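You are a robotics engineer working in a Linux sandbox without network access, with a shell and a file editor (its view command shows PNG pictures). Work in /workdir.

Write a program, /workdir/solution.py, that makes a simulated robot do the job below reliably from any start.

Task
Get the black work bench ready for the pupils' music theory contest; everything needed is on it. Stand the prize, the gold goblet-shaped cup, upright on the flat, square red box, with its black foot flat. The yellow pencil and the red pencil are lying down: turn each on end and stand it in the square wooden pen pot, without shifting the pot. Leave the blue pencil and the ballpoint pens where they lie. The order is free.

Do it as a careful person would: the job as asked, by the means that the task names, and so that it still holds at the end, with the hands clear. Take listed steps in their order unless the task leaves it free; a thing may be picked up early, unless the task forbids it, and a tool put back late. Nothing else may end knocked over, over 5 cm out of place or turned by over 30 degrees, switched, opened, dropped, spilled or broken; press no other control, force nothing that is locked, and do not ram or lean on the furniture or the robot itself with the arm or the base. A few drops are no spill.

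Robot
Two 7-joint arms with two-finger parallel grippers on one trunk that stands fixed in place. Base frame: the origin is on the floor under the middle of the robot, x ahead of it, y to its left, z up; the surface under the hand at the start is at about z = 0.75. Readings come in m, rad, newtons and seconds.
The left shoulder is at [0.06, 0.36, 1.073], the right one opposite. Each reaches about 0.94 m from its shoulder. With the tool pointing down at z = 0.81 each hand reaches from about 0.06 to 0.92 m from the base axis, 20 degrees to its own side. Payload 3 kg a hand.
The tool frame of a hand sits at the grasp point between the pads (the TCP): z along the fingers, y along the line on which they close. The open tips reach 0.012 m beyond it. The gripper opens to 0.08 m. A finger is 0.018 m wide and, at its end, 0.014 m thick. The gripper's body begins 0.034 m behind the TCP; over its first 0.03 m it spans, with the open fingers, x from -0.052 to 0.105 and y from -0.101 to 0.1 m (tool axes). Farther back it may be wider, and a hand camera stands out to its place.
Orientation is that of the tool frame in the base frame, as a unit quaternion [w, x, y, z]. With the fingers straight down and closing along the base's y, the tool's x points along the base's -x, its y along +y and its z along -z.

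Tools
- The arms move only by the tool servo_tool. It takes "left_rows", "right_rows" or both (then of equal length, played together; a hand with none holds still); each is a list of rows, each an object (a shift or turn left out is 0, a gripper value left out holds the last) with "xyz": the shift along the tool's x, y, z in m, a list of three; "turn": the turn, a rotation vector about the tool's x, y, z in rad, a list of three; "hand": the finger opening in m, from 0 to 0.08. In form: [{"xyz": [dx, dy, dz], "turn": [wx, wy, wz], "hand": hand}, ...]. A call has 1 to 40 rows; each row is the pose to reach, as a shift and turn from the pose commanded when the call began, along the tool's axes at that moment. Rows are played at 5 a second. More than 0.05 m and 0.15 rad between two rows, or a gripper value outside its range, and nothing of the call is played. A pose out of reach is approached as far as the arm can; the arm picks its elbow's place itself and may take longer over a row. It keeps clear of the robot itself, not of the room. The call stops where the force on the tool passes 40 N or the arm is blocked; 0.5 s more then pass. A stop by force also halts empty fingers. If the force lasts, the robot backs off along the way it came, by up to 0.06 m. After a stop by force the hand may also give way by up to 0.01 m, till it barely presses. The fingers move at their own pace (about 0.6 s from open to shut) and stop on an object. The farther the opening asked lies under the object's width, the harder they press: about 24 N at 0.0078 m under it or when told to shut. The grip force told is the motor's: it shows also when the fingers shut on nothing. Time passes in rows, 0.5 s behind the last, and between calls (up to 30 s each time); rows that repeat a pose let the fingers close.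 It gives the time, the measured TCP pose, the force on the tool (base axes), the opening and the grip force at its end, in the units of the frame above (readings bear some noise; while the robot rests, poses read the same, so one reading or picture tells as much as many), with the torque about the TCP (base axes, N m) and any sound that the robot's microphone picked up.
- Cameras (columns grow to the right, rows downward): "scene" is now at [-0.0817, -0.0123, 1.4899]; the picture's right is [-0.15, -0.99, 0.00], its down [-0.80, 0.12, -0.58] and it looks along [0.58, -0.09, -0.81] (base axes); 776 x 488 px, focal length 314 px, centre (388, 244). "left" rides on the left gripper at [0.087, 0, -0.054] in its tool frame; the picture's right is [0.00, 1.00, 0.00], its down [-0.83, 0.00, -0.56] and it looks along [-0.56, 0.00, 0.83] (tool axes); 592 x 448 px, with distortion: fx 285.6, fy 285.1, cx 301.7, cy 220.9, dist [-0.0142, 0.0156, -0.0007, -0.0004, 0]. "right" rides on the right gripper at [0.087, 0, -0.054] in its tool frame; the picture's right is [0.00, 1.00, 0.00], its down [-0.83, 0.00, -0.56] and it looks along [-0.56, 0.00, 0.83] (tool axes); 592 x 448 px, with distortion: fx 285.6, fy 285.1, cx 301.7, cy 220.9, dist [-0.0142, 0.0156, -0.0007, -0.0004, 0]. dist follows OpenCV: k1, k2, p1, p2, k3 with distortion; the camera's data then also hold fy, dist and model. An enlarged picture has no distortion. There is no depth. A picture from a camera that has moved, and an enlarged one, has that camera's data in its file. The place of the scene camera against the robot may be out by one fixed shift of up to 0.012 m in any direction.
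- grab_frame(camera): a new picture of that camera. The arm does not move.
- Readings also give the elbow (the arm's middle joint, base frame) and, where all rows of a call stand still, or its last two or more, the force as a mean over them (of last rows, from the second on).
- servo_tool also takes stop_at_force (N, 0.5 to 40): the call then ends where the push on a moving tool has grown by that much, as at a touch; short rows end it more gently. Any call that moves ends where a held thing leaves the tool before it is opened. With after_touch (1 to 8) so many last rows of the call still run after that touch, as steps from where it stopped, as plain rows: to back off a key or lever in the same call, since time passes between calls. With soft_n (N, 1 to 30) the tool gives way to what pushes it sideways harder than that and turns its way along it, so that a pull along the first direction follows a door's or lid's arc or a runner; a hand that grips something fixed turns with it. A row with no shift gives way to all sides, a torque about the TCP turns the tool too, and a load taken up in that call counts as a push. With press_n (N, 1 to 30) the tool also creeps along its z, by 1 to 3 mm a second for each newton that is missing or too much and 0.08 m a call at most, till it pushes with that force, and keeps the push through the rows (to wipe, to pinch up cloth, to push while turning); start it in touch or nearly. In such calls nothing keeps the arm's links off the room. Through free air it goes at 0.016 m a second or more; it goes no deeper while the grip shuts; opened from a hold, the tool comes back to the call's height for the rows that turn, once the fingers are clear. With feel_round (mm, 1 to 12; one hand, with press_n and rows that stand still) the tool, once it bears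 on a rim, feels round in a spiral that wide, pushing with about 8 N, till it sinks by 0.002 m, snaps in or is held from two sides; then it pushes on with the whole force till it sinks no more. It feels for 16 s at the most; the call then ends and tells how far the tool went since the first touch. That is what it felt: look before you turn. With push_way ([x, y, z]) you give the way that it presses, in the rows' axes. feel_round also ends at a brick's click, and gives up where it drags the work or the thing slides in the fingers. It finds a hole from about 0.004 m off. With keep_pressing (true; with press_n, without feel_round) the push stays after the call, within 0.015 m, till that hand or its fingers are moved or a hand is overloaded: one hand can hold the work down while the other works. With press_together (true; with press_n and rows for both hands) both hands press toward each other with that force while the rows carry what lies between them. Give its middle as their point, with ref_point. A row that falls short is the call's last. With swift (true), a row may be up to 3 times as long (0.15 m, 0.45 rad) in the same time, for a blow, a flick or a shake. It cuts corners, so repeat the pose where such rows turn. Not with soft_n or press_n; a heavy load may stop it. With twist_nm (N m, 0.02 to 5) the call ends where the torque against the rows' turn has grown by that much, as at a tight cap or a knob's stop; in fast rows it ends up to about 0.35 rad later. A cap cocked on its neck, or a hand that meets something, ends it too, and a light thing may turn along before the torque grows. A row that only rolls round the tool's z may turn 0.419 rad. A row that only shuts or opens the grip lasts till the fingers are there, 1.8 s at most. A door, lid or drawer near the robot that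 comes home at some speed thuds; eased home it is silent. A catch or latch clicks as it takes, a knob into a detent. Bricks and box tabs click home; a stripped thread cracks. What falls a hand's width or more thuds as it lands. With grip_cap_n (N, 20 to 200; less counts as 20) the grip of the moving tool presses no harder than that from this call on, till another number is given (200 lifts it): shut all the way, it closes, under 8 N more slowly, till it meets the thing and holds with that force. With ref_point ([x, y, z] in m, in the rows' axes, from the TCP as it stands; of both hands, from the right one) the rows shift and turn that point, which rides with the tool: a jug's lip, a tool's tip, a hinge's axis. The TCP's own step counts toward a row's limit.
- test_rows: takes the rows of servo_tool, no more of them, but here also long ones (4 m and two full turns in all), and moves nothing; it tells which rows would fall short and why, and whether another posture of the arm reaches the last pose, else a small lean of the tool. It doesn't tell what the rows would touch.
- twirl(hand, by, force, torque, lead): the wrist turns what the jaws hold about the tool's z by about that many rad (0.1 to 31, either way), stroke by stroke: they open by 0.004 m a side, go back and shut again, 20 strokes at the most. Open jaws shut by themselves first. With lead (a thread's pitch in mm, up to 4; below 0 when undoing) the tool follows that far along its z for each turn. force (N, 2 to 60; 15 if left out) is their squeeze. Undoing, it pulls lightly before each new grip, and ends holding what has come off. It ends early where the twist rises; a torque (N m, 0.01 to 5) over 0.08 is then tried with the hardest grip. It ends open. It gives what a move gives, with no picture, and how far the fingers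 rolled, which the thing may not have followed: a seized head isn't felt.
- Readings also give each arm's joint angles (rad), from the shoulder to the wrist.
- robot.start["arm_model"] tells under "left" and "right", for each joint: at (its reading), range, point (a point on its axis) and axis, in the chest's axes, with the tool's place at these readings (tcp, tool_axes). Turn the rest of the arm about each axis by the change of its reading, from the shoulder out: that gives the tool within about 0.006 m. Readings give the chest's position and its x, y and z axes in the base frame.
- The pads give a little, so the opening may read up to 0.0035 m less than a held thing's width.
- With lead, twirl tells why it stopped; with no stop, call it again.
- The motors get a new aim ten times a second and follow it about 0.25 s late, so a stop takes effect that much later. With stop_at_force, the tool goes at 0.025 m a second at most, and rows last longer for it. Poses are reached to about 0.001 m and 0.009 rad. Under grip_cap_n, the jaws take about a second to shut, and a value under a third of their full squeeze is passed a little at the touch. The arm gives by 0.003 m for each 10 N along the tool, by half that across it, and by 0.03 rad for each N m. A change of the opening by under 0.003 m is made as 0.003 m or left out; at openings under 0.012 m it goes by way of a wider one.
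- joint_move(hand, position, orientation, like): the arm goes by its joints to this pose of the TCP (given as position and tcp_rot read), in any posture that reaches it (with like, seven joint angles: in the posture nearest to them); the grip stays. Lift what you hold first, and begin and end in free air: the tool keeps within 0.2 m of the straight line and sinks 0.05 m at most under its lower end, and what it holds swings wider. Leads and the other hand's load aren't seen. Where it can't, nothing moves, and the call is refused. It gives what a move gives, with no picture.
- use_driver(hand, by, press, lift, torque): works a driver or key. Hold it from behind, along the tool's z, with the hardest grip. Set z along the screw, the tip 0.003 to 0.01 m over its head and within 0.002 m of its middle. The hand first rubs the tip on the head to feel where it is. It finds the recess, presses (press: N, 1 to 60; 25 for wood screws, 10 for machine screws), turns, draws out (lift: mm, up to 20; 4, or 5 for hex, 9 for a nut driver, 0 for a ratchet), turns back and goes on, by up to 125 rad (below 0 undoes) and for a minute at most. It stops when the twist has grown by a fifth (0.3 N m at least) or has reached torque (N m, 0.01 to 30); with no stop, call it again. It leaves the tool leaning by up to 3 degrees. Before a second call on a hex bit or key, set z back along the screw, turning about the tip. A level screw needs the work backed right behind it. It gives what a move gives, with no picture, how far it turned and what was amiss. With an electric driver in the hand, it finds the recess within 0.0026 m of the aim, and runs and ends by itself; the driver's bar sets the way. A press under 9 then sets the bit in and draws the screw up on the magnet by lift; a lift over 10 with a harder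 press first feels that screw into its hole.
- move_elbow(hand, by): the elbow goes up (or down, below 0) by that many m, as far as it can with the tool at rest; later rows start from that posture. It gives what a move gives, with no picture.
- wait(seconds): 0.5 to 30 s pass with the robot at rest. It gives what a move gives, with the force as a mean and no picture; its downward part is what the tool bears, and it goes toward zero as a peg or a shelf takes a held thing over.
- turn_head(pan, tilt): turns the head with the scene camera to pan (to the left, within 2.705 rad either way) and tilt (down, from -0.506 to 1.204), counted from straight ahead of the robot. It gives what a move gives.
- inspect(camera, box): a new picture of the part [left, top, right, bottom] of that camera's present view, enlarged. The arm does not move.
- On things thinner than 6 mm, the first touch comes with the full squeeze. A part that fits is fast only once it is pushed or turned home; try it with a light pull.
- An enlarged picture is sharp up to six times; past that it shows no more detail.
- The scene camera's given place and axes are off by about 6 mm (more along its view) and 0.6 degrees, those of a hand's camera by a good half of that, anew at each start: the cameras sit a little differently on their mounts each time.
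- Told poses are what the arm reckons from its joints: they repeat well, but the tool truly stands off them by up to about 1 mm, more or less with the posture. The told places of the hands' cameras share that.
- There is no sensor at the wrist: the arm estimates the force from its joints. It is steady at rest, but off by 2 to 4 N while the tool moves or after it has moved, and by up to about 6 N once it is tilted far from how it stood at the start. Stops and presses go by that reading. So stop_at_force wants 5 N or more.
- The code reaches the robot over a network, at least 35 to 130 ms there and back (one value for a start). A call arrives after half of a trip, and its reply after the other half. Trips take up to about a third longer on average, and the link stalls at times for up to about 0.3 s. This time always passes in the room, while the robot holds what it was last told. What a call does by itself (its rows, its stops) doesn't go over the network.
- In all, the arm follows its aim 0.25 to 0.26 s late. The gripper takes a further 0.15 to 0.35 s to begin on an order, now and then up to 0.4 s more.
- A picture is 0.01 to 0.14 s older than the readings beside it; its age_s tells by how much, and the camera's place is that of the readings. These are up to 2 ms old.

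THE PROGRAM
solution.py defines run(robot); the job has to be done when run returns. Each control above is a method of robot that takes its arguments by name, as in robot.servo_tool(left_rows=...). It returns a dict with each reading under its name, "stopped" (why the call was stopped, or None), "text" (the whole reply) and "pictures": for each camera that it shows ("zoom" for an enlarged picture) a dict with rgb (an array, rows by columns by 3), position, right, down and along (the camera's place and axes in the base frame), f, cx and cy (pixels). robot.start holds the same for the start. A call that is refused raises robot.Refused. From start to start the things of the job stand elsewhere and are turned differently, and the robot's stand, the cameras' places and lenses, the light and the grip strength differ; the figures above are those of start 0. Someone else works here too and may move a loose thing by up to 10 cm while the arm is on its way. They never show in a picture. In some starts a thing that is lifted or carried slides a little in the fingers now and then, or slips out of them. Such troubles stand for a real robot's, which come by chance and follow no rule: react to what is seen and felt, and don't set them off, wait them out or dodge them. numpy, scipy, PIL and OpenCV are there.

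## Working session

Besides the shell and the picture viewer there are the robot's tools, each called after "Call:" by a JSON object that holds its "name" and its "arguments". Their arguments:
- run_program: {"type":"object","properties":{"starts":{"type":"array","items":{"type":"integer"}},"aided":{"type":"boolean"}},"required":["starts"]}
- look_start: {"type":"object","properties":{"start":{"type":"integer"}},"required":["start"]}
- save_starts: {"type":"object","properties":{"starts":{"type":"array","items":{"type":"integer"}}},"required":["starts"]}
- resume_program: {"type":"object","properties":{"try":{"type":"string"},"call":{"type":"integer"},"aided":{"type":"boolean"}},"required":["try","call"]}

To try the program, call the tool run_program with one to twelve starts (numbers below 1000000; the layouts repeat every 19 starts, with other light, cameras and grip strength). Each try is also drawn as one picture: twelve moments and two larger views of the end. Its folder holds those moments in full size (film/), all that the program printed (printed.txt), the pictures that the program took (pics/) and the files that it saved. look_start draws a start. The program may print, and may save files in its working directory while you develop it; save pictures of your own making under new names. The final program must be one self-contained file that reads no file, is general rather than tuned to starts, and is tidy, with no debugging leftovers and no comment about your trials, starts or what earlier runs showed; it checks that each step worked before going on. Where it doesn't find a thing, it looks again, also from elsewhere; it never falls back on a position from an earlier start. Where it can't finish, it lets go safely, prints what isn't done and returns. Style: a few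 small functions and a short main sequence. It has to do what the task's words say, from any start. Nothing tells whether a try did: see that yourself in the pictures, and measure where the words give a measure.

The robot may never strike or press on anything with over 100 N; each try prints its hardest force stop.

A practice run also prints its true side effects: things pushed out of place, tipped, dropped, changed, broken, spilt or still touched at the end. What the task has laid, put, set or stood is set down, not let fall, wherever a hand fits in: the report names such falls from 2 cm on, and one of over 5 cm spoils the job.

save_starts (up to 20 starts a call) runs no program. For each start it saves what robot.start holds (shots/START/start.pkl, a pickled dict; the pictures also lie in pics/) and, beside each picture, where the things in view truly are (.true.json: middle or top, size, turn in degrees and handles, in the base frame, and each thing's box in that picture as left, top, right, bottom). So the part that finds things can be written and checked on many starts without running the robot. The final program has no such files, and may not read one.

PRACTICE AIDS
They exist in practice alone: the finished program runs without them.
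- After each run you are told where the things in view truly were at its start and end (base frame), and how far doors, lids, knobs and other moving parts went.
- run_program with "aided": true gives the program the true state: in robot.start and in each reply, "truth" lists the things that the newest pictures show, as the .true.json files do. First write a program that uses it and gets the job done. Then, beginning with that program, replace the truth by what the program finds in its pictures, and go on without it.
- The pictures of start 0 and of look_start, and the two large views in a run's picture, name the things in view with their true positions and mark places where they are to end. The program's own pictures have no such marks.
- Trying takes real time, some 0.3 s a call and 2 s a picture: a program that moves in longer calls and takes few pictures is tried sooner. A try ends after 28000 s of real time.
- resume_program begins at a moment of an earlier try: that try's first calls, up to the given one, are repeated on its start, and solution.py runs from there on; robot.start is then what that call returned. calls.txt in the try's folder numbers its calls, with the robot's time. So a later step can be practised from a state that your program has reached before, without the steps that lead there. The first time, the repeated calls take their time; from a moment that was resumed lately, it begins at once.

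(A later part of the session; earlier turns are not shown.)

Call:
{"name": "run_program", "arguments": {"starts": [114,115,116,117,118,119,120,121,122,123]}}

```text
start 114: the program ran to its end; ended at 415 s after 246 calls; force stops 0; side effects: none; picture: runs/027_start114/film.png
truly, at the start (base frame, m): cup trophy middle [0.576, -0.12, 0.85], turned 92.0 degrees; medal box middle [0.609, -0.304, 0.767], turned -135.0 degrees; pencil middle [0.76, 0.202, 0.754], turned -6.0 degrees; pencil middle [0.76, 0.167, 0.754], turned -2.0 degrees; pen pot middle [0.59, 0.08, 0.795], turned 0.0 degrees; battery tester test key middle [0.713, -0.17, 0.774], slid to -0.0 (shut 0.0, open 0.003); air conditioner remote battery cover middle [0.704, -0.01, 0.78], turned to 0.0 degrees (shut 0.0, open 115.0); mobile phone home key middle [0.716, -0.307, 0.759], slid to -0.0 (shut 0.0, open 0.001); pencil middle [0.76, 0.132, 0.754], turned 2.0 degrees; battery tester middle [0.748, -0.17, 0.761], turned -90.0 degrees; air conditioner remote cooler key middle [0.752, 0.006, 0.774], slid to -0.0 (shut 0.0, open 0.003); air conditioner remote timer key middle [0.752, -0.026, 0.774], slid to -0.0 (shut 0.0, open 0.003); mobile phone middle [0.78, -0.3, 0.754], turned -84.0 degrees; air conditioner remote warmer key middle [0.776, 0.006, 0.774], slid to -0.0 (shut 0.0, open 0.003); label printer power key middle [0.724, -0.444, 0.776], slid to -0.0 (shut 0.0, open 0.003); air conditioner remote middle [0.77, -0.01, 0.761], turned -90.0 degrees
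truly, at the end (base frame, m): cup trophy middle [0.605, -0.303, 0.885], turned 91.0 degrees; medal box middle [0.609, -0.304, 0.767], turned -135.0 degrees; pencil middle [0.558, 0.112, 0.833], turned 121.0 degrees; pencil middle [0.623, 0.106, 0.835], turned -167.0 degrees; label printer power key middle [0.724, -0.444, 0.776], slid to -0.0 (shut 0.0, open 0.003); label printer letter z key middle [0.749, -0.442, 0.776], slid to -0.0 (shut 0.0, open 0.003); label printer letter a key middle [0.767, -0.437, 0.776], slid to -0.0 (shut 0.0, open 0.003); mobile phone home key middle [0.716, -0.307, 0.759], slid to -0.0 (shut 0.0, open 0.001); label printer letter s key middle [0.767, -0.454, 0.776], slid to -0.0 (shut 0.0, open 0.003); label printer letter q key middle [0.785, -0.432, 0.776], slid to -0.0 (shut 0.0, open 0.003); label printer clear key middle [0.724, -0.49, 0.776], slid to -0.0 (shut 0.0, open 0.003); label printer letter w key middle [0.785, -0.449, 0.776], slid to -0.0 (shut 0.0, open 0.003); mobile phone middle [0.78, -0.3, 0.754], turned -84.0 degrees; battery tester test key middle [0.713, -0.17, 0.774], slid to -0.0 (shut 0.0, open 0.003); label printer battery cover middle [0.851, -0.455, 0.782], turned to 0.0 degrees (shut 0.0, open 115.0); label printer print key middle [0.724, -0.565, 0.776], slid to -0.0 (shut 0.0, open 0.003)
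truly, parts that move: battery tester test key slides from 0 (shut) to 3 (open) mm: -0 at the start, -0 to -0 on the way, -0 at the end; air conditioner remote battery cover turns from 0 (shut) to 115 (open) degrees: 0 at the start, 0 to 0 on the way, 0 at the end; mobile phone home key slides from 0 (shut) to 1 (open) mm: -0 at the start, -0 to -0 on the way, -0 at the end; air conditioner remote cooler key slides from 0 (shut) to 3 (open) mm: -0 at the start, -0 to -0 on the way, -0 at the end; air conditioner remote timer key slides from 0 (shut) to 3 (open) mm: -0 at the start, -0 to -0 on the way, -0 at the end; air conditioner remote warmer key slides from 0 (shut) to 3 (open) mm: -0 at the start, -0 to -0 on the way, -0 at the end; label printer power key slides from 0 (shut) to 3 (open) mm: -0 at the start, -0 to -0 on the way, -0 at the end; air conditioner remote swing key slides from 0 (shut) to 3 (open) mm: -0 at the start, -0 to -0 on the way, -0 at the end
121s While placing the yellow pencil: stopped in row 23 (left hand): the held thing left the tool; the commanded po
185s While placing the red pencil: the red pencil has been moved
256s While placing the yellow pencil: stopped in row 6 (left hand): the held thing left the tool; the commanded pos
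414s All in place.

start 115: the program ran to its end; ended at 270 s after 158 calls; force stops 0; side effects: none; picture: runs/027_start115/film.png
truly, at the start (base frame, m): cup trophy middle [0.494, -0.011, 0.85], turned -154.0 degrees; medal box middle [0.541, -0.335, 0.767], turned 4.0 degrees; pencil middle [0.76, 0.252, 0.754], turned -6.0 degrees; pencil middle [0.76, 0.217, 0.754], turned -2.0 degrees; pen pot middle [0.59, 0.13, 0.795], turned 0.0 degrees; battery tester test key middle [0.713, -0.12, 0.774], slid to -0.0 (shut 0.0, open 0.003); mobile phone home key middle [0.716, -0.257, 0.759], slid to -0.0 (shut 0.0, open 0.001); battery tester middle [0.748, -0.12, 0.761], turned -90.0 degrees; battery tester bay spring middle [0.78, -0.095, 0.768], slid to -0.0 (shut 0.0, open 0.003); mobile phone middle [0.78, -0.25, 0.754], turned -84.0 degrees; air conditioner remote battery cover middle [0.704, 0.04, 0.78], turned to 0.0 degrees (shut 0.0, open 115.0); label printer power key middle [0.724, -0.394, 0.776], slid to -0.0 (shut 0.0, open 0.003); air conditioner remote timer key middle [0.752, 0.024, 0.774], slid to -0.0 (shut 0.0, open 0.003); label printer letter z key middle [0.749, -0.392, 0.776], slid to -0.0 (shut 0.0, open 0.003); air conditioner remote swing key middle [0.776, 0.024, 0.774], slid to -0.0 (shut 0.0, open 0.003); label printer letter a key middle [0.767, -0.387, 0.776], slid to -0.0 (shut 0.0, open 0.003)
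truly, at the end (base frame, m): cup trophy middle [0.539, -0.334, 0.885], turned -154.0 degrees; medal box middle [0.541, -0.335, 0.767], turned 4.0 degrees; pencil middle [0.623, 0.163, 0.835], turned -128.0 degrees; pencil middle [0.557, 0.162, 0.834], turned -54.0 degrees; label printer power key middle [0.724, -0.394, 0.776], slid to -0.0 (shut 0.0, open 0.003); label printer letter z key middle [0.749, -0.392, 0.776], slid to -0.0 (shut 0.0, open 0.003); label printer letter x key middle [0.749, -0.409, 0.776], slid to -0.0 (shut 0.0, open 0.003); label printer clear key middle [0.724, -0.44, 0.776], slid to -0.0 (shut 0.0, open 0.003); label printer letter a key middle [0.767, -0.387, 0.776], slid to -0.0 (shut 0.0, open 0.003); label printer letter c key middle [0.749, -0.426, 0.776], slid to -0.0 (shut 0.0, open 0.003); label printer letter s key middle [0.767, -0.404, 0.776], slid to -0.0 (shut 0.0, open 0.003); label printer letter v key middle [0.749, -0.443, 0.776], slid to -0.0 (shut 0.0, open 0.003); label printer letter d key middle [0.767, -0.421, 0.776], slid to -0.0 (shut 0.0, open 0.003); label printer letter q key middle [0.785, -0.382, 0.776], slid to -0.0 (shut 0.0, open 0.003); label printer letter w key middle [0.785, -0.399, 0.776], slid to -0.0 (shut 0.0, open 0.003); label printer letter f key middle [0.767, -0.438, 0.776], slid to -0.0 (shut 0.0, open 0.003)
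truly, parts that move: battery tester test key slides from 0 (shut) to 3 (open) mm: -0 at the start, -0 to -0 on the way, -0 at the end; mobile phone home key slides from 0 (shut) to 1 (open) mm: -0 at the start, -0 to -0 on the way, -0 at the end; battery tester bay spring slides from 0 (shut) to 3 (open) mm: -0 at the start, -0 to -0 on the way, -0 at the end; air conditioner remote battery cover turns from 0 (shut) to 115 (open) degrees: 0 at the start, 0 to 0 on the way, 0 at the end; label printer power key slides from 0 (shut) to 3 (open) mm: -0 at the start, -0 to -0 on the way, -0 at the end; air conditioner remote timer key slides from 0 (shut) to 3 (open) mm: -0 at the start, -0 to -0 on the way, -0 at the end; label printer letter z key slides from 0 (shut) to 3 (open) mm: -0 at the start, -0 to -0 on the way, -0 at the end; air conditioner remote swing key slides from 0 (shut) to 3 (open) mm: -0 at the start, -0 to -0 on the way, -0 at the end
167s While placing the red pencil: the red pencil has been moved
269s All in place.

start 116: the program ran to its end; ended at 201 s after 123 calls; force stops 0; side effects: none; picture: runs/027_start116/film.png
truly, at the start (base frame, m): cup trophy middle [0.625, -0.112, 0.85], turned -175.0 degrees; medal box middle [0.455, -0.067, 0.767], turned 70.0 degrees; pencil middle [0.76, 0.152, 0.754], turned -6.0 degrees; pencil middle [0.76, 0.117, 0.754], turned -2.0 degrees; battery tester test key middle [0.713, -0.22, 0.774], slid to -0.0 (shut 0.0, open 0.003); pen pot middle [0.59, 0.03, 0.795], turned 0.0 degrees; battery tester middle [0.748, -0.22, 0.761], turned -90.0 degrees; battery tester bay spring middle [0.78, -0.195, 0.768], slid to -0.0 (shut 0.0, open 0.003); air conditioner remote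 battery cover middle [0.704, -0.06, 0.78], turned to 0.0 degrees (shut 0.0, open 115.0); air conditioner remote timer key middle [0.752, -0.076, 0.774], slid to -0.0 (shut 0.0, open 0.003); pencil middle [0.76, 0.082, 0.754], turned 2.0 degrees; mobile phone home key middle [0.716, -0.357, 0.759], slid to -0.0 (shut 0.0, open 0.001); air conditioner remote swing key middle [0.776, -0.076, 0.774], slid to -0.0 (shut 0.0, open 0.003); air conditioner remote cooler key middle [0.752, -0.044, 0.774], slid to -0.0 (shut 0.0, open 0.003); air conditioner remote mode key middle [0.8, -0.076, 0.774], slid to -0.0 (shut 0.0, open 0.003); air conditioner remote warmer key middle [0.776, -0.044, 0.774], slid to -0.0 (shut 0.0, open 0.003)
truly, at the end (base frame, m): cup trophy middle [0.451, -0.067, 0.885], turned -175.0 degrees; medal box middle [0.455, -0.067, 0.767], turned 70.0 degrees; pencil middle [0.623, 0.063, 0.834], turned -129.0 degrees; pencil middle [0.557, 0.063, 0.835], turned -51.0 degrees; mobile phone home key middle [0.716, -0.357, 0.759], slid to -0.0 (shut 0.0, open 0.001); label printer power key middle [0.724, -0.494, 0.776], slid to -0.0 (shut 0.0, open 0.003); battery tester test key middle [0.713, -0.22, 0.774], slid to -0.0 (shut 0.0, open 0.003); mobile phone middle [0.78, -0.35, 0.754], turned -84.0 degrees; label printer clear key middle [0.724, -0.54, 0.776], slid to -0.0 (shut 0.0, open 0.003); battery tester middle [0.748, -0.22, 0.761], turned -90.0 degrees; battery tester bay spring middle [0.78, -0.195, 0.768], slid to -0.0 (shut 0.0, open 0.003); label printer battery cover middle [0.851, -0.505, 0.782], turned to 0.0 degrees (shut 0.0, open 115.0); headphones middle [0.622, 0.595, 0.77], turned 100.0 degrees; label printer print key middle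 [0.724, -0.615, 0.776], slid to -0.0 (shut 0.0, open 0.003); label printer middle [0.812, -0.56, 0.771], turned -90.0 degrees
truly, parts that move: battery tester test key slides from 0 (shut) to 3 (open) mm: -0 at the start, -0 to -0 on the way, -0 at the end; battery tester bay spring slides from 0 (shut) to 3 (open) mm: -0 at the start, -0 to -0 on the way, -0 at the end; air conditioner remote battery cover turns from 0 (shut) to 115 (open) degrees: 0 at the start, 0 to 0 on the way, 0 at the end; air conditioner remote timer key slides from 0 (shut) to 3 (open) mm: -0 at the start, -0 to -0 on the way, -0 at the end; mobile phone home key slides from 0 (shut) to 1 (open) mm: -0 at the start, -0 to -0 on the way, -0 at the end; air conditioner remote swing key slides from 0 (shut) to 3 (open) mm: -0 at the start, -0 to -0 on the way, -0 at the end; air conditioner remote cooler key slides from 0 (shut) to 3 (open) mm: -0 at the start, -0 to -0 on the way, -0 at the end; air conditioner remote mode key slides from 0 (shut) to 3 (open) mm: -0 at the start, -0 to -0 on the way, -0 at the end
200s All in place.

start 117: the program ran to its end; ended at 331 s after 197 calls; force stops 0; side effects: none; picture: runs/027_start117/film.png
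truly, at the start (base frame, m): cup trophy middle [0.576, -0.104, 0.85], turned -153.0 degrees; medal box middle [0.508, -0.267, 0.767], turned 85.0 degrees; pencil middle [0.76, 0.152, 0.754], turned -6.0 degrees; pen pot top [0.59, 0.03, 0.755], turned 0.0 degrees; pencil middle [0.76, 0.117, 0.754], turned -2.0 degrees; pen pot middle [0.59, 0.03, 0.795], turned 0.0 degrees; pencil middle [0.76, 0.082, 0.754], turned 2.0 degrees; battery tester test key middle [0.713, -0.22, 0.774], slid to -0.0 (shut 0.0, open 0.003); air conditioner remote battery cover middle [0.704, -0.06, 0.78], turned to 0.0 degrees (shut 0.0, open 115.0); air conditioner remote cooler key middle [0.752, -0.044, 0.774], slid to -0.0 (shut 0.0, open 0.003); air conditioner remote warmer key middle [0.776, -0.044, 0.774], slid to -0.0 (shut 0.0, open 0.003); battery tester middle [0.748, -0.22, 0.761], turned -90.0 degrees; air conditioner remote timer key middle [0.752, -0.076, 0.774], slid to -0.0 (shut 0.0, open 0.003); air conditioner remote power key middle [0.8, -0.044, 0.774], slid to -0.0 (shut 0.0, open 0.003); air conditioner remote middle [0.77, -0.06, 0.761], turned -90.0 degrees; air conditioner remote swing key middle [0.776, -0.076, 0.774], slid to -0.0 (shut 0.0, open 0.003)
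truly, at the end (base frame, m): cup trophy middle [0.506, -0.268, 0.885], turned -153.0 degrees; medal box middle [0.509, -0.267, 0.767], turned 85.0 degrees; pencil middle [0.557, 0.063, 0.835], turned -44.0 degrees; pen pot top [0.59, 0.03, 0.755], turned 0.0 degrees; pencil middle [0.623, 0.063, 0.834], turned -131.0 degrees; mobile phone home key middle [0.716, -0.357, 0.759], slid to -0.0 (shut 0.0, open 0.001); label printer power key middle [0.724, -0.494, 0.776], slid to -0.0 (shut 0.0, open 0.003); battery tester test key middle [0.713, -0.22, 0.774], slid to -0.0 (shut 0.0, open 0.003); mobile phone middle [0.78, -0.35, 0.754], turned -84.0 degrees; label printer clear key middle [0.724, -0.54, 0.776], slid to -0.0 (shut 0.0, open 0.003); battery tester middle [0.748, -0.22, 0.761], turned -90.0 degrees; battery tester bay spring middle [0.78, -0.195, 0.768], slid to -0.0 (shut 0.0, open 0.003); label printer battery cover middle [0.851, -0.505, 0.782], turned to 0.0 degrees (shut 0.0, open 115.0); headphones middle [0.622, 0.595, 0.77], turned 100.0 degrees; label printer print key middle [0.724, -0.615, 0.776], slid to -0.0 (shut 0.0, open 0.003); label printer middle [0.812, -0.56, 0.771], turned -90.0 degrees
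truly, parts that move: battery tester test key slides from 0 (shut) to 3 (open) mm: -0 at the start, -0 to -0 on the way, -0 at the end; air conditioner remote battery cover turns from 0 (shut) to 115 (open) degrees: 0 at the start, 0 to 0 on the way, 0 at the end; air conditioner remote cooler key slides from 0 (shut) to 3 (open) mm: -0 at the start, -0 to -0 on the way, -0 at the end; air conditioner remote warmer key slides from 0 (shut) to 3 (open) mm: -0 at the start, -0 to -0 on the way, -0 at the end; air conditioner remote timer key slides from 0 (shut) to 3 (open) mm: -0 at the start, -0 to -0 on the way, -0 at the end; air conditioner remote power key slides from 0 (shut) to 3 (open) mm: -0 at the start, -0 to -0 on the way, -0 at the end; air conditioner remote swing key slides from 0 (shut) to 3 (open) mm: -0 at the start, -0 to -0 on the way, -0 at the end; mobile phone home key slides from 0 (shut) to 1 (open) mm: -0 at the start, -0 to -0 on the way, -0 at the end
106s While placing the yellow pencil: the yellow pencil has been moved
229s While placing the yellow pencil: stopped in row 9 (left hand): the held thing left the tool; the commanded pos
330s All in place.

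start 118: the program ran to its end; ended at 273 s after 160 calls; force stops 0; side effects: none; picture: runs/027_start118/film.png
truly, at the start (base frame, m): cup trophy middle [0.652, -0.22, 0.85], turned -108.0 degrees; medal box middle [0.491, -0.254, 0.767], turned -3.0 degrees; pencil middle [0.81, 0.252, 0.754], turned -6.0 degrees; pencil middle [0.81, 0.217, 0.754], turned -2.0 degrees; pen pot middle [0.64, 0.13, 0.795], turned 0.0 degrees; pencil middle [0.81, 0.182, 0.754], turned 2.0 degrees; air conditioner remote battery cover middle [0.754, 0.04, 0.78], turned to 0.0 degrees (shut 0.0, open 115.0); air conditioner remote cooler key middle [0.802, 0.056, 0.774], slid to -0.0 (shut 0.0, open 0.003)
truly, at the end (base frame, m): cup trophy middle [0.488, -0.254, 0.885], turned -108.0 degrees; medal box middle [0.491, -0.254, 0.767], turned -3.0 degrees; pencil middle [0.607, 0.163, 0.834], turned -49.0 degrees; pencil middle [0.673, 0.163, 0.835], turned -141.0 degrees; label printer power key middle [0.774, -0.394, 0.776], slid to -0.0 (shut 0.0, open 0.003); label printer clear key middle [0.774, -0.44, 0.776], slid to -0.0 (shut 0.0, open 0.003); label printer letter z key middle [0.799, -0.392, 0.776], slid to -0.0 (shut 0.0, open 0.003); label printer letter x key middle [0.799, -0.409, 0.776], slid to -0.0 (shut 0.0, open 0.003); label printer letter c key middle [0.799, -0.426, 0.776], slid to -0.0 (shut 0.0, open 0.003); label printer letter a key middle [0.817, -0.387, 0.776], slid to -0.0 (shut 0.0, open 0.003); label printer letter v key middle [0.799, -0.443, 0.776], slid to -0.0 (shut 0.0, open 0.003); label printer letter s key middle [0.817, -0.404, 0.776], slid to -0.0 (shut 0.0, open 0.003); label printer letter d key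 middle [0.817, -0.421, 0.776], slid to -0.0 (shut 0.0, open 0.003); label printer letter f key middle [0.817, -0.438, 0.776], slid to -0.0 (shut 0.0, open 0.003); label printer letter q key middle [0.835, -0.382, 0.776], slid to -0.0 (shut 0.0, open 0.003); label printer letter w key middle [0.835, -0.399, 0.776], slid to -0.0 (shut 0.0, open 0.003)
truly, parts that move: air conditioner remote battery cover turns from 0 (shut) to 115 (open) degrees: 0 at the start, 0 to 0 on the way, 0 at the end; air conditioner remote cooler key slides from 0 (shut) to 3 (open) mm: -0 at the start, -0 to -0 on the way, -0 at the end; label printer power key slides from 0 (shut) to 3 (open) mm: -0 at the start, -0 to -0 on the way, -0 at the end; label printer clear key slides from 0 (shut) to 3 (open) mm: -0 at the start, -0 to -0 on the way, -0 at the end; label printer letter x key slides from 0 (shut) to 3 (open) mm: -0 at the start, -0 to -0 on the way, -0 at the end; label printer letter c key slides from 0 (shut) to 3 (open) mm: -0 at the start, -0 to -0 on the way, -0 at the end; label printer letter v key slides from 0 (shut) to 3 (open) mm: -0 at the start, -0 to -0 on the way, -0 at the end; label printer letter s key slides from 0 (shut) to 3 (open) mm: -0 at the start, -0 to -0 on the way, -0 at the end
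110s While placing the yellow pencil: the yellow pencil has been moved
272s All in place.

start 119: the program ran to its end; ended at 204 s after 129 calls; force stops 0; side effects: none; picture: runs/027_start119/film.png
truly, at the start (base frame, m): cup trophy middle [0.444, -0.221, 0.85], turned -68.0 degrees; medal box middle [0.608, -0.102, 0.767], turned 148.0 degrees; pencil middle [0.76, 0.202, 0.754], turned -6.0 degrees; pen pot top [0.59, 0.08, 0.755], turned 0.0 degrees; pencil middle [0.76, 0.167, 0.754], turned -2.0 degrees; battery tester test key middle [0.713, -0.17, 0.774], slid to -0.0 (shut 0.0, open 0.003); battery tester middle [0.748, -0.17, 0.761], turned -90.0 degrees; mobile phone home key middle [0.716, -0.307, 0.759], slid to -0.0 (shut 0.0, open 0.001); battery tester bay spring middle [0.78, -0.145, 0.768], slid to -0.0 (shut 0.0, open 0.003); mobile phone middle [0.78, -0.3, 0.754], turned -84.0 degrees; air conditioner remote battery cover middle [0.704, -0.01, 0.78], turned to 0.0 degrees (shut 0.0, open 115.0); air conditioner remote timer key middle [0.752, -0.026, 0.774], slid to -0.0 (shut 0.0, open 0.003); air conditioner remote swing key middle [0.776, -0.026, 0.774], slid to -0.0 (shut 0.0, open 0.003); air conditioner remote cooler key middle [0.752, 0.006, 0.774], slid to -0.0 (shut 0.0, open 0.003); air conditioner remote mode key middle [0.8, -0.026, 0.774], slid to -0.0 (shut 0.0, open 0.003); air conditioner remote middle [0.77, -0.01, 0.761], turned -90.0 degrees
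truly, at the end (base frame, m): cup trophy middle [0.605, -0.103, 0.885], turned -68.0 degrees; medal box middle [0.608, -0.102, 0.767], turned 148.0 degrees; pencil middle [0.623, 0.113, 0.835], turned -141.0 degrees; pencil middle [0.557, 0.109, 0.835], turned -36.0 degrees; label printer power key middle [0.724, -0.444, 0.776], slid to -0.0 (shut 0.0, open 0.003); label printer letter z key middle [0.749, -0.442, 0.776], slid to -0.0 (shut 0.0, open 0.003); label printer letter a key middle [0.767, -0.437, 0.776], slid to -0.0 (shut 0.0, open 0.003); mobile phone home key middle [0.716, -0.307, 0.759], slid to -0.0 (shut 0.0, open 0.001); label printer letter q key middle [0.785, -0.432, 0.776], slid to -0.0 (shut 0.0, open 0.003); label printer letter w key middle [0.785, -0.449, 0.776], slid to -0.0 (shut 0.0, open 0.003); mobile phone middle [0.78, -0.3, 0.754], turned -84.0 degrees; battery tester test key middle [0.713, -0.17, 0.774], slid to -0.0 (shut 0.0, open 0.003); label printer battery cover middle [0.851, -0.455, 0.782], turned to 0.0 degrees (shut 0.0, open 115.0); battery tester middle [0.748, -0.17, 0.761], turned -90.0 degrees; label printer middle [0.812, -0.51, 0.771], turned -90.0 degrees; battery tester bay spring middle [0.78, -0.145, 0.768], slid to -0.0 (shut 0.0, open 0.003)
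truly, parts that move: battery tester test key slides from 0 (shut) to 3 (open) mm: -0 at the start, -0 to -0 on the way, -0 at the end; mobile phone home key slides from 0 (shut) to 1 (open) mm: -0 at the start, -0 to -0 on the way, -0 at the end; battery tester bay spring slides from 0 (shut) to 3 (open) mm: -0 at the start, -0 to -0 on the way, -0 at the end; air conditioner remote battery cover turns from 0 (shut) to 115 (open) degrees: 0 at the start, 0 to 0 on the way, 0 at the end; air conditioner remote timer key slides from 0 (shut) to 3 (open) mm: -0 at the start, -0 to -0 on the way, -0 at the end; air conditioner remote swing key slides from 0 (shut) to 3 (open) mm: -0 at the start, -0 to -0 on the way, -0 at the end; air conditioner remote cooler key slides from 0 (shut) to 3 (open) mm: -0 at the start, -0 to -0 on the way, -0 at the end; air conditioner remote mode key slides from 0 (shut) to 3 (open) mm: -0 at the start, -0 to -0 on the way, -0 at the end
203s All in place.

start 120: the program ran to its end; ended at 205 s after 126 calls; force stops 0; side effects: none; picture: runs/027_start120/film.png
truly, at the start (base frame, m): cup trophy middle [0.559, -0.191, 0.85], turned 151.0 degrees; medal box middle [0.667, -0.356, 0.767], turned 124.0 degrees; pencil middle [0.81, 0.252, 0.754], turned -6.0 degrees; pen pot top [0.64, 0.13, 0.755], turned 0.0 degrees; pencil middle [0.81, 0.217, 0.754], turned -2.0 degrees; pen pot middle [0.64, 0.13, 0.795], turned 0.0 degrees; mobile phone home key middle [0.766, -0.257, 0.759], slid to -0.0 (shut 0.0, open 0.001); battery tester test key middle [0.763, -0.12, 0.774], slid to -0.0 (shut 0.0, open 0.003); label printer power key middle [0.774, -0.394, 0.776], slid to -0.0 (shut 0.0, open 0.003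); pencil middle [0.81, 0.182, 0.754], turned 2.0 degrees; label printer letter z key middle [0.799, -0.392, 0.776], slid to -0.0 (shut 0.0, open 0.003); battery tester middle [0.798, -0.12, 0.761], turned -90.0 degrees; label printer clear key middle [0.774, -0.44, 0.776], slid to -0.0 (shut 0.0, open 0.003); label printer letter x key middle [0.799, -0.409, 0.776], slid to -0.0 (shut 0.0, open 0.003); label printer letter a key middle [0.817, -0.387, 0.776], slid to -0.0 (shut 0.0, open 0.003); mobile phone middle [0.83, -0.25, 0.754], turned -84.0 degrees
truly, at the end (base frame, m): cup trophy middle [0.662, -0.355, 0.885], turned 152.0 degrees; medal box middle [0.667, -0.356, 0.767], turned 124.0 degrees; pencil middle [0.673, 0.163, 0.834], turned -135.0 degrees; pencil middle [0.608, 0.162, 0.834], turned -55.0 degrees; label printer power key middle [0.774, -0.394, 0.776], slid to -0.0 (shut 0.0, open 0.003); label printer clear key middle [0.774, -0.44, 0.776], slid to -0.0 (shut 0.0, open 0.003); label printer letter z key middle [0.799, -0.392, 0.776], slid to -0.0 (shut 0.0, open 0.003); label printer letter x key middle [0.799, -0.409, 0.776], slid to -0.0 (shut 0.0, open 0.003); label printer letter c key middle [0.799, -0.426, 0.776], slid to -0.0 (shut 0.0, open 0.003); label printer letter a key middle [0.817, -0.387, 0.776], slid to -0.0 (shut 0.0, open 0.003); label printer letter v key middle [0.799, -0.443, 0.776], slid to -0.0 (shut 0.0, open 0.003); label printer letter s key middle [0.817, -0.404, 0.776], slid to -0.0 (shut 0.0, open 0.003); label printer letter d key middle [0.817, -0.421, 0.776], slid to -0.0 (shut 0.0, open 0.003); label printer letter f key middle [0.817, -0.438, 0.776], slid to -0.0 (shut 0.0, open 0.003); label printer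 letter q key middle [0.835, -0.382, 0.776], slid to -0.0 (shut 0.0, open 0.003); label printer letter w key middle [0.835, -0.399, 0.776], slid to -0.0 (shut 0.0, open 0.003)
truly, parts that move: mobile phone home key slides from 0 (shut) to 1 (open) mm: -0 at the start, -0 to -0 on the way, -0 at the end; battery tester test key slides from 0 (shut) to 3 (open) mm: -0 at the start, -0 to -0 on the way, -0 at the end; label printer power key slides from 0 (shut) to 3 (open) mm: -0 at the start, -0 to -0 on the way, -0 at the end; label printer letter z key slides from 0 (shut) to 3 (open) mm: -0 at the start, -0 to -0 on the way, -0 at the end; label printer clear key slides from 0 (shut) to 3 (open) mm: -0 at the start, -0 to -0 on the way, -0 at the end; label printer letter x key slides from 0 (shut) to 3 (open) mm: -0 at the start, -0 to -0 on the way, -0 at the end; label printer letter a key slides from 0 (shut) to 3 (open) mm: -0 at the start, -0 to -0 on the way, -0 at the end; label printer letter c key slides from 0 (shut) to 3 (open) mm: -0 at the start, -0 to -0 on the way, -0 at the end
204s All in place.

start 121: the program ran to its end; ended at 289 s after 179 calls; force stops 0; side effects: none; picture: runs/027_start121/film.png
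truly, at the start (base frame, m): cup trophy middle [0.422, -0.07, 0.85], turned -131.0 degrees; medal box middle [0.584, -0.435, 0.767], turned -167.0 degrees; pencil middle [0.71, 0.152, 0.754], turned -6.0 degrees; pen pot top [0.54, 0.03, 0.755], turned 0.0 degrees; pencil middle [0.71, 0.117, 0.754], turned -2.0 degrees; battery tester test key middle [0.663, -0.22, 0.774], slid to -0.0 (shut 0.0, open 0.003); mobile phone home key middle [0.666, -0.357, 0.759], slid to -0.0 (shut 0.0, open 0.001); pen pot middle [0.54, 0.03, 0.795], turned 0.0 degrees; battery tester middle [0.698, -0.22, 0.761], turned -90.0 degrees; pencil middle [0.71, 0.082, 0.754], turned 2.0 degrees; battery tester bay spring middle [0.73, -0.195, 0.768], slid to -0.0 (shut 0.0, open 0.003); label printer power key middle [0.674, -0.494, 0.776], slid to -0.0 (shut 0.0, open 0.003); mobile phone middle [0.73, -0.35, 0.754], turned -84.0 degrees; air conditioner remote battery cover middle [0.654, -0.06, 0.78], turned to 0.0 degrees (shut 0.0, open 115.0); label printer letter z key middle [0.699, -0.492, 0.776], slid to -0.0 (shut 0.0, open 0.003); label printer letter a key middle [0.717, -0.487, 0.776], slid to -0.0 (shut 0.0, open 0.003)
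truly, at the end (base frame, m): cup trophy middle [0.581, -0.435, 0.885], turned -136.0 degrees; medal box middle [0.584, -0.435, 0.767], turned -167.0 degrees; pencil middle [0.573, 0.059, 0.835], turned -160.0 degrees; pencil middle [0.507, 0.063, 0.835], turned -46.0 degrees; mobile phone home key middle [0.666, -0.357, 0.759], slid to -0.0 (shut 0.0, open 0.001); mobile phone middle [0.73, -0.35, 0.754], turned -84.0 degrees; battery tester test key middle [0.663, -0.22, 0.774], slid to -0.0 (shut 0.0, open 0.003); battery tester middle [0.698, -0.22, 0.761], turned -90.0 degrees; label printer clear key middle [0.674, -0.54, 0.776], slid to -0.0 (shut 0.0, open 0.003); label printer battery cover middle [0.801, -0.505, 0.782], turned to 0.0 degrees (shut 0.0, open 115.0); battery tester bay spring middle [0.73, -0.195, 0.768], slid to -0.0 (shut 0.0, open 0.003); label printer middle [0.762, -0.56, 0.771], turned -90.0 degrees; label printer print key middle [0.674, -0.615, 0.776], slid to -0.0 (shut 0.0, open 0.003); headphones middle [0.572, 0.595, 0.77], turned 100.0 degrees
truly, parts that move: battery tester test key slides from 0 (shut) to 3 (open) mm: -0 at the start, -0 to -0 on the way, -0 at the end; mobile phone home key slides from 0 (shut) to 1 (open) mm: -0 at the start, -0 to -0 on the way, -0 at the end; battery tester bay spring slides from 0 (shut) to 3 (open) mm: -0 at the start, -0 to -0 on the way, -0 at the end; label printer power key slides from 0 (shut) to 3 (open) mm: -0 at the start, -0 to -0 on the way, -0 at the end; air conditioner remote battery cover turns from 0 (shut) to 115 (open) degrees: 0 at the start, 0 to 0 on the way, 0 at the end; label printer letter z key slides from 0 (shut) to 3 (open) mm: -0 at the start, -0 to -0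 on the way, -0 at the end; label printer letter a key slides from 0 (shut) to 3 (open) mm: -0 at the start, -0 to -0 on the way, -0 at the end; label printer letter x key slides from 0 (shut) to 3 (open) mm: -0 at the start, -0 to -0 on the way, -0 at the end
185s While placing the red pencil: stopped in row 5 (left hand): the held thing left the tool; the commanded pose i
289s All in place.

start 122: the program ran to its end; ended at 200 s after 128 calls; force stops 0; side effects: none; picture: runs/027_start122/film.png
truly, at the start (base frame, m): cup trophy middle [0.487, -0.071, 0.85], turned -84.0 degrees; medal box middle [0.483, -0.27, 0.767], turned 0.0 degrees; pencil middle [0.71, 0.152, 0.754], turned -6.0 degrees; pen pot top [0.54, 0.03, 0.755], turned 0.0 degrees; pencil middle [0.71, 0.117, 0.754], turned -2.0 degrees; battery tester test key middle [0.663, -0.22, 0.774], slid to -0.0 (shut 0.0, open 0.003); battery tester middle [0.698, -0.22, 0.761], turned -90.0 degrees; mobile phone home key middle [0.666, -0.357, 0.759], slid to -0.0 (shut 0.0, open 0.001); battery tester bay spring middle [0.73, -0.195, 0.768], slid to -0.0 (shut 0.0, open 0.003); mobile phone middle [0.73, -0.35, 0.754], turned -84.0 degrees; air conditioner remote timer key middle [0.702, -0.076, 0.774], slid to -0.0 (shut 0.0, open 0.003); air conditioner remote battery cover middle [0.654, -0.06, 0.78], turned to 0.0 degrees (shut 0.0, open 115.0); air conditioner remote swing key middle [0.726, -0.076, 0.774], slid to -0.0 (shut 0.0, open 0.003); label printer power key middle [0.674, -0.494, 0.776], slid to -0.0 (shut 0.0, open 0.003); air conditioner remote mode key middle [0.75, -0.076, 0.774], slid to -0.0 (shut 0.0, open 0.003); label printer letter z key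 middle [0.699, -0.492, 0.776], slid to -0.0 (shut 0.0, open 0.003)
truly, at the end (base frame, m): cup trophy middle [0.482, -0.271, 0.885], turned -84.0 degrees; medal box middle [0.483, -0.27, 0.767], turned 0.0 degrees; pencil middle [0.573, 0.063, 0.834], turned -132.0 degrees; pen pot top [0.54, 0.03, 0.755], turned 0.0 degrees; pencil middle [0.507, 0.057, 0.835], turned -20.0 degrees; mobile phone home key middle [0.666, -0.357, 0.759], slid to -0.0 (shut 0.0, open 0.001); label printer power key middle [0.674, -0.494, 0.776], slid to -0.0 (shut 0.0, open 0.003); battery tester test key middle [0.663, -0.22, 0.774], slid to -0.0 (shut 0.0, open 0.003); mobile phone middle [0.73, -0.35, 0.754], turned -84.0 degrees; battery tester middle [0.698, -0.22, 0.761], turned -90.0 degrees; label printer clear key middle [0.674, -0.54, 0.776], slid to -0.0 (shut 0.0, open 0.003); label printer battery cover middle [0.801, -0.505, 0.782], turned to 0.0 degrees (shut 0.0, open 115.0); battery tester bay spring middle [0.73, -0.195, 0.768], slid to -0.0 (shut 0.0, open 0.003); label printer middle [0.762, -0.56, 0.771], turned -90.0 degrees; label printer print key middle [0.674, -0.615, 0.776], slid to -0.0 (shut 0.0, open 0.003); headphones middle [0.572, 0.595, 0.77], turned 100.0 degrees
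truly, parts that move: battery tester test key slides from 0 (shut) to 3 (open) mm: -0 at the start, -0 to -0 on the way, -0 at the end; mobile phone home key slides from 0 (shut) to 1 (open) mm: -0 at the start, -0 to -0 on the way, -0 at the end; battery tester bay spring slides from 0 (shut) to 3 (open) mm: -0 at the start, -0 to -0 on the way, -0 at the end; air conditioner remote timer key slides from 0 (shut) to 3 (open) mm: -0 at the start, -0 to -0 on the way, -0 at the end; air conditioner remote battery cover turns from 0 (shut) to 115 (open) degrees: 0 at the start, 0 to 0 on the way, 0 at the end; air conditioner remote swing key slides from 0 (shut) to 3 (open) mm: -0 at the start, -0 to -0 on the way, -0 at the end; label printer power key slides from 0 (shut) to 3 (open) mm: -0 at the start, -0 to -0 on the way, -0 at the end; air conditioner remote mode key slides from 0 (shut) to 3 (open) mm: -0 at the start, -0 to -0 on the way, -0 at the end
199s All in place.

start 123: the program ran to its end; ended at 205 s after 130 calls; force stops 0; side effects: none; picture: runs/027_start123/film.png
truly, at the start (base frame, m): cup trophy middle [0.447, 0.113, 0.85], turned 156.0 degrees; medal box middle [0.5, -0.151, 0.767], turned -124.0 degrees; pencil middle [0.76, 0.252, 0.754], turned -6.0 degrees; pencil middle [0.76, 0.217, 0.754], turned -2.0 degrees; battery tester test key middle [0.713, -0.12, 0.774], slid to -0.0 (shut 0.0, open 0.003); pen pot middle [0.59, 0.13, 0.795], turned 0.0 degrees; battery tester middle [0.748, -0.12, 0.761], turned -90.0 degrees; battery tester bay spring middle [0.78, -0.095, 0.768], slid to -0.0 (shut 0.0, open 0.003); mobile phone home key middle [0.716, -0.257, 0.759], slid to -0.0 (shut 0.0, open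 0.001); air conditioner remote battery cover middle [0.704, 0.04, 0.78], turned to 0.0 degrees (shut 0.0, open 115.0); mobile phone middle [0.78, -0.25, 0.754], turned -84.0 degrees; air conditioner remote timer key middle [0.752, 0.024, 0.774], slid to -0.0 (shut 0.0, open 0.003); air conditioner remote swing key middle [0.776, 0.024, 0.774], slid to -0.0 (shut 0.0, open 0.003); air conditioner remote cooler key middle [0.752, 0.056, 0.774], slid to -0.0 (shut 0.0, open 0.003); air conditioner remote mode key middle [0.8, 0.024, 0.774], slid to -0.0 (shut 0.0, open 0.003); air conditioner remote warmer key middle [0.776, 0.056, 0.774], slid to -0.0 (shut 0.0, open 0.003)
truly, at the end (base frame, m): cup trophy middle [0.497, -0.151, 0.885], turned 153.0 degrees; medal box middle [0.5, -0.151, 0.767], turned -124.0 degrees; pencil middle [0.623, 0.163, 0.835], turned -133.0 degrees; pencil middle [0.557, 0.163, 0.834], turned -42.0 degrees; label printer power key middle [0.724, -0.394, 0.776], slid to -0.0 (shut 0.0, open 0.003); label printer letter z key middle [0.749, -0.392, 0.776], slid to -0.0 (shut 0.0, open 0.003); label printer letter x key middle [0.749, -0.409, 0.776], slid to -0.0 (shut 0.0, open 0.003); label printer clear key middle [0.724, -0.44, 0.776], slid to -0.0 (shut 0.0, open 0.003); label printer letter a key middle [0.767, -0.387, 0.776], slid to -0.0 (shut 0.0, open 0.003); label printer letter c key middle [0.749, -0.426, 0.776], slid to -0.0 (shut 0.0, open 0.003); label printer letter s key middle [0.767, -0.404, 0.776], slid to -0.0 (shut 0.0, open 0.003); label printer letter v key middle [0.749, -0.443, 0.776], slid to -0.0 (shut 0.0, open 0.003); label printer letter d key middle [0.767, -0.421, 0.776], slid to -0.0 (shut 0.0, open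 0.003); label printer letter q key middle [0.785, -0.382, 0.776], slid to -0.0 (shut 0.0, open 0.003); label printer letter w key middle [0.785, -0.399, 0.776], slid to -0.0 (shut 0.0, open 0.003); label printer letter f key middle [0.767, -0.438, 0.776], slid to -0.0 (shut 0.0, open 0.003)
truly, parts that move: battery tester test key slides from 0 (shut) to 3 (open) mm: -0 at the start, -0 to -0 on the way, -0 at the end; battery tester bay spring slides from 0 (shut) to 3 (open) mm: -0 at the start, -0 to -0 on the way, -0 at the end; mobile phone home key slides from 0 (shut) to 1 (open) mm: -0 at the start, -0 to -0 on the way, -0 at the end; air conditioner remote battery cover turns from 0 (shut) to 115 (open) degrees: 0 at the start, 0 to 0 on the way, 0 at the end; air conditioner remote timer key slides from 0 (shut) to 3 (open) mm: -0 at the start, -0 to -0 on the way, -0 at the end; air conditioner remote swing key slides from 0 (shut) to 3 (open) mm: -0 at the start, -0 to -0 on the way, -0 at the end; air conditioner remote cooler key slides from 0 (shut) to 3 (open) mm: -0 at the start, -0 to -0 on the way, -0 at the end; air conditioner remote mode key slides from 0 (shut) to 3 (open) mm: -0 at the start, -0 to -0 on the way, -0 at the end
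204s All in place.
```

```bash
cd /workdir; for s in 114 115 117 118 121; do echo == $s; grep -E "PRINT|see .* (yellow|red) |left the tool" runs/027_start$s/log.txt | cut -c1-170; done
```

```text
== 114
     see 8 yellow [0.7719 0.2007 0.7535] lean 90 hd -6 145/163/151/157/146/0/116/126/139  1.8s
     see 8 red [0.7699 0.1666 0.7535] lean 90 hd 177 158/166/139/160/168/146/109/97/157  1.8s
     see 23 yellow [0.7717 0.2006 0.7542] lean 90 hd -6 137/156/130  0.3s
     see 23 red [0.7698 0.1666 0.7544] lean 90 hd -3 161/162/127  0.3s
     see 26 yellow [0.7717 0.201  0.754 ] lean 90 hd -6 128/158/132  0.4s
     see 29 yellow [0.7704 0.2013 0.7544] lean 89 hd -7 47/168/118  0.3s
73 120.6 l 24 [0.6179 0.1263 1.0006] [104.6 -74.8   4. ] F [-0.4, 3.3, 4.0] w 0.0 30.5 q [-1.1  1.2  1.5  2.3  0.4  0.2  1.4]  stopped in row 23 (left hand): the held thi
PRINT While placing the yellow pencil: stopped in row 23 (left hand): the held thing left the tool; the commanded pose is now the measured one
     see 38 yellow [0.6649 0.1352 0.7541] lean 90 hd 119 134/160/156/150/50/141/5/89/75  1.6s
     see 38 red [0.7701 0.1663 0.7535] lean 90 hd -3 159/166/140/166/168/126/118/110/160  1.8s
     see 41 red [0.7714 0.1669 0.7535] lean 90 hd -3 158/165/153  0.3s
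     see 44 red [0.8281 0.1897 0.7544] lean 89 hd -4 1/56/160  0.2s
PRINT While placing the red pencil: the red pencil has been moved
     see 53 yellow [0.6644 0.1361 0.7543] lean 90 hd -61 132/156/160/152/51/151/7/91/76  1.7s
     see 53 red [0.8298 0.1912 0.7535] lean 90 hd 178 155/167/167/160/163/0/142/143/160  1.7s
     see 56 yellow [0.6647 0.1359 0.7535] lean 90 hd 118 81/166/151  0.3s
     see 59 yellow [0.664  0.1361 0.7535] lean 90 hd -62 38/164/139  0.3s
147 255.9 l 31 [0.6314 0.1823 0.8246] [-46.4  16.6   0.4] F [-0.5, 2.3, 1.2] w 0.0 30.0 q [-2.  -0.7  2.3  2.1  1.3  0.6 -1.4]  stopped in row 6 (left hand): the held thi
PRINT While placing the yellow pencil: stopped in row 6 (left hand): the held thing left the tool; the commanded pose is now the measured one
     see 68 yellow [0.6618 0.1412 0.7536] lean 90 hd 122 139/154/160/152/54/139/-2/82/83  1.8s
     see 68 red [0.8304 0.191  0.7535] lean 90 hd 178 152/167/163/163/167/0/148/143/162  1.7s
     see 71 red [0.8307 0.192  0.7535] lean 90 hd -2 97/160/144  0.4s
     see 74 red [0.8328 0.192  0.7535] lean 90 hd -2 33/165/102  0.3s
     see 77 red [0.6186 0.1004 0.9469] lean 11 hd 84 120/97/114  0.3s
     see 80 red [0.6173 0.1077 0.9441] lean 5 hd 57 112/108/103  0.3s
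     see 83 yellow [0.662  0.141  0.7542] lean 89 hd -58 83/153/97  0.3s
     see 83 red [0.6201 0.1061 0.8258] lean 7 hd 12 134/83/75  0.3s
     see 86 yellow [0.6617 0.1418 0.7535] lean 90 hd 122 87/163/146  0.3s
     see 89 yellow [0.6606 0.1429 0.7535] lean 90 hd 122 41/164/133  0.3s
     see 92 yellow [0.5594 0.1115 0.9431] lean 3 hd 156 140/136/154  0.2s
     see 95 yellow [0.5555 0.1168 0.8466] lean 14 hd 119 103/99/57  0.3s
     see 95 red [0.6204 0.1063 0.8258] lean 7 hd 12 134/79/70  0.3s
PRINT All in place.
== 115
     see 8 yellow [0.7698 0.2505 0.7537] lean 90 hd -6 135/164/136/157/159/0/139/136/129  2.0s
     see 8 red [0.77   0.2161 0.7536] lean 90 hd -2 157/166/140/167/173/0/118/134/156  1.8s
     see 23 yellow [0.7705 0.2503 0.7536] lean 90 hd -6 129/160/144  0.4s
     see 23 red [0.7707 0.216  0.754 ] lean 90 hd -2 161/171/153  0.3s
     see 26 yellow [0.7701 0.2505 0.7543] lean 89 hd -6 138/167/142  0.4s
     see 29 yellow [0.7709 0.2504 0.7543] lean 89 hd -6 46/168/126  0.4s
     see 32 yellow [0.6158 0.1563 0.942 ] lean 5 hd 48 138/112/143  0.4s
     see 35 yellow [0.6209 0.1608 0.8273] lean 11 hd 50 136/84/91  0.4s
     see 35 red [0.77   0.216  0.7537] lean 90 hd -2 124/172/149  0.3s
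     see 38 red [0.771  0.216  0.7543] lean 89 hd -3 132/173/152  0.3s
     see 41 red [0.8184 0.3036 0.7545] lean 89 hd 5 0/172/146  0.2s
PRINT While placing the red pencil: the red pencil has been moved
     see 50 yellow [0.6217 0.1609 0.8278] lean 11 hd 50 144/130/0/77/155/42/0/80/138  1.6s
     see 50 red [0.819 0.304 0.754] lean 90 hd 5 157/174/144/170/176/0/141/157/155  1.5s
     see 53 red [0.8177 0.3044 0.7544] lean 89 hd 4 0/177/146  0.3s
     see 56 red [0.8196 0.3044 0.7543] lean 89 hd 5 0/175/119  0.2s
     see 59 red [0.5608 0.1535 0.9406] lean 4 hd 142 150/95/150  0.3s
     see 62 yellow [0.6211 0.1606 0.8277] lean 11 hd 51 139/82/92  0.3s
     see 62 red [0.5599 0.1616 0.8242] lean 11 hd 138 80/75/26  0.3s
PRINT All in place.
== 117
     see 8 yellow [0.7727 0.1508 0.7541] lean 90 hd -6 124/153/146/137/141/164/170/128/138  2.3s
     see 8 red [0.771  0.1166 0.7543] lean 90 hd -2 150/163/160/161/167/173/158/132/149  2.0s
     see 23 yellow [0.7736 0.1505 0.7537] lean 90 hd -6 138/139/128  0.3s
     see 23 red [0.7719 0.1164 0.7541] lean 90 hd 177 160/163/130  0.3s
     see 26 yellow [0.7736 0.151  0.7538] lean 90 hd -6 139/164/134  0.3s
     see 29 yellow [0.6962 0.1956 0.755 ] lean 89 hd -7 62/150/82  0.4s
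PRINT While placing the yellow pencil: the yellow pencil has been moved
     see 38 yellow [0.6999 0.195  0.7539] lean 90 hd -6 127/149/149/141/154/0/129/135/142  2.3s
     see 38 red [0.7708 0.1165 0.7542] lean 90 hd -2 153/166/164/152/169/173/165/100/151  1.7s
     see 41 red [0.7705 0.116  0.7547] lean 89 hd -2 163/172/160  0.3s
     see 44 red [0.7718 0.1165 0.7544] lean 89 hd -3 56/174/117  0.3s
     see 47 red [0.6182 0.057  0.9433] lean 5 hd 50 119/122/98  0.3s
     see 50 yellow [0.7008 0.1947 0.7538] lean 90 hd 174 143/139/140  0.3s
     see 50 red [0.6207 0.0605 0.825 ] lean 11 hd 51 132/74/80  0.4s
     see 53 yellow [0.6995 0.195  0.7543] lean 89 hd -6 146/165/148  0.3s
     see 56 yellow [0.6974 0.1951 0.7547] lean 89 hd -6 49/166/137  0.4s
139 229.3 l 27 [0.6255 0.1788 0.8918] [12.2 -1.5 -0.1] F [1.8, -0.1, 0.2] w 0.0 28.2 q [-0.4  0.5  0.8  2.  -0.5  0.8  0.8]  stopped in row 9 (left hand): the held thing 
PRINT While placing the yellow pencil: stopped in row 9 (left hand): the held thing left the tool; the commanded pose is now the measured one
     see 65 yellow [0.6783 0.1949 0.7538] lean 90 hd 3 138/149/132/133/136/29/94/123/143  2.5s
     see 65 red [0.6214 0.0609 0.8245] lean 11 hd 51 104/0/51/73/155/124/68/37/90  1.8s
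     see 68 yellow [0.677  0.1949 0.7548] lean 89 hd 2 154/168/119  0.4s
     see 71 yellow [0.6772 0.1952 0.7547] lean 89 hd 2 32/170/123  0.4s
     see 74 yellow [0.5636 0.0537 0.9418] lean 5 hd 132 135/121/163  0.4s
     see 77 yellow [0.5566 0.0623 0.8316] lean 8 hd 127 75/77/82  0.3s
     see 77 red [0.6207 0.0604 0.8248] lean 12 hd 50 132/76/85  0.3s
PRINT All in place.
== 118
     see 8 yellow [0.8225 0.251  0.7539] lean 90 hd -6 79/124/107/134/151/0/159/121/121  2.2s
     see 8 red [0.8205 0.2167 0.7545] lean 89 hd -2 105/158/158/157/165/0/163/156/155  2.4s
     see 23 yellow [0.8206 0.2512 0.7541] lean 90 hd -6 126/134/130  0.3s
     see 23 red [0.8205 0.2168 0.7544] lean 90 hd 178 154/161/141  0.4s
     see 26 yellow [0.8197 0.2508 0.755 ] lean 89 hd -6 143/169/141  0.3s
     see 29 yellow [0.8933 0.255  0.756 ] lean 90 hd 175 19/149/128  0.4s
PRINT While placing the yellow pencil: the yellow pencil has been moved
     see 38 yellow [0.9009 0.2558 0.7538] lean 90 hd -6 74/124/122/131/140/0/160/74/124  1.9s
     see 38 red [0.8209 0.2167 0.7539] lean 90 hd -2 104/156/159/161/169/0/162/145/159  1.9s
     see 41 red [0.8187 0.2156 0.7557] lean 89 hd -2 98/180/166  0.4s
     see 44 red [0.8212 0.2166 0.7548] lean 89 hd -2 0/179/128  0.3s
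     see 47 red [0.6674 0.156  0.9433] lean 5 hd 57 142/127/136  0.4s
     see 50 yellow [0.8934 0.2564 0.754 ] lean 90 hd -6 117/137/82  0.3s
     see 50 red [0.6708 0.1615 0.8246] lean 10 hd 39 136/69/104  0.4s
     see 53 yellow [0.9014 0.2549 0.7554] lean 89 hd 175 128/162/128  0.4s
     see 56 yellow [0.8988 0.2556 0.7548] lean 89 hd -6 54/162/87  0.3s
     see 59 yellow [0.611  0.1558 0.9409] lean 3 hd 136 155/118/162  0.3s
     see 62 yellow [0.6086 0.1625 0.828 ] lean 10 hd 132 78/79/58  0.4s
     see 62 red [0.671  0.1615 0.8248] lean 10 hd 40 135/69/101  0.3s
PRINT All in place.
== 121
     see 8 yellow [0.7217 0.1514 0.7537] lean 90 hd -6 132/151/150/135/148/162/112/109/151  2.3s
     see 8 red [0.7201 0.1171 0.7536] lean 90 hd -2 153/157/157/150/165/165/96/73/152  1.8s
     see 23 yellow [0.7212 0.1513 0.7536] lean 90 hd -6 157/139/121  0.4s
     see 23 red [0.7201 0.1171 0.7537] lean 90 hd 178 162/148/95  0.3s
     see 26 yellow [0.7221 0.1515 0.7538] lean 90 hd -6 163/161/130  0.4s
     see 29 yellow [0.722  0.1517 0.7535] lean 90 hd -6 54/158/114  0.4s
     see 32 yellow [0.5704 0.0469 0.9442] lean 14 hd 93 133/126/156  0.3s
     see 35 yellow [0.5663 0.0588 0.9438] lean 5 hd 42 129/122/156  0.4s
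     see 38 yellow [0.5716 0.0585 0.8309] lean 7 hd 22 142/76/74  0.4s
     see 38 red [0.7204 0.1171 0.7535] lean 90 hd 178 161/148/93  0.4s
     see 41 red [0.721  0.1171 0.754 ] lean 90 hd -2 170/169/150  0.3s
     see 44 red [0.723  0.1174 0.7535] lean 90 hd -3 77/166/111  0.3s
     see 47 red [0.5094 0.0566 0.9467] lean 6 hd 125 133/117/161  0.3s
120 184.6 l 22 [0.506  0.0682 0.8981] [105.1 -77.   -2.4] F [4.1, -0.1, 0.1] w 0.0 26.5 q [-1.1  1.7  1.4  2.5  1.  -0.3  0.4] 7 stopped in row 5 (left hand): the held th
PRINT While placing the red pencil: stopped in row 5 (left hand): the held thing left the tool; the commanded pose is now the measured one
     see 56 yellow [0.5722 0.0587 0.8404] lean 8 hd 26 120/93/81/76/153/113/72/66/128  2.5s
     see 56 red [0.5092 0.0194 0.8133] lean 39 hd -99 87/94/42/77/67/0/66/11/60  1.7s
     see 59 red [0.5086 0.0201 0.8109] lean 38 hd -95 58/98/36  0.3s
     see 62 red [0.5091 0.0204 0.8088] lean 36 hd -96 20/153/23  0.2s
     see 65 red [0.5096 0.0622 0.9454] lean 4 hd 128 84/121/122  0.2s
     see 68 yellow [0.572  0.0584 0.838 ] lean 8 hd 18 145/75/90  0.4s
     see 68 red [0.5071 0.0603 0.8242] lean 11 hd 131 74/78/103  0.4s
PRINT All in place.
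```

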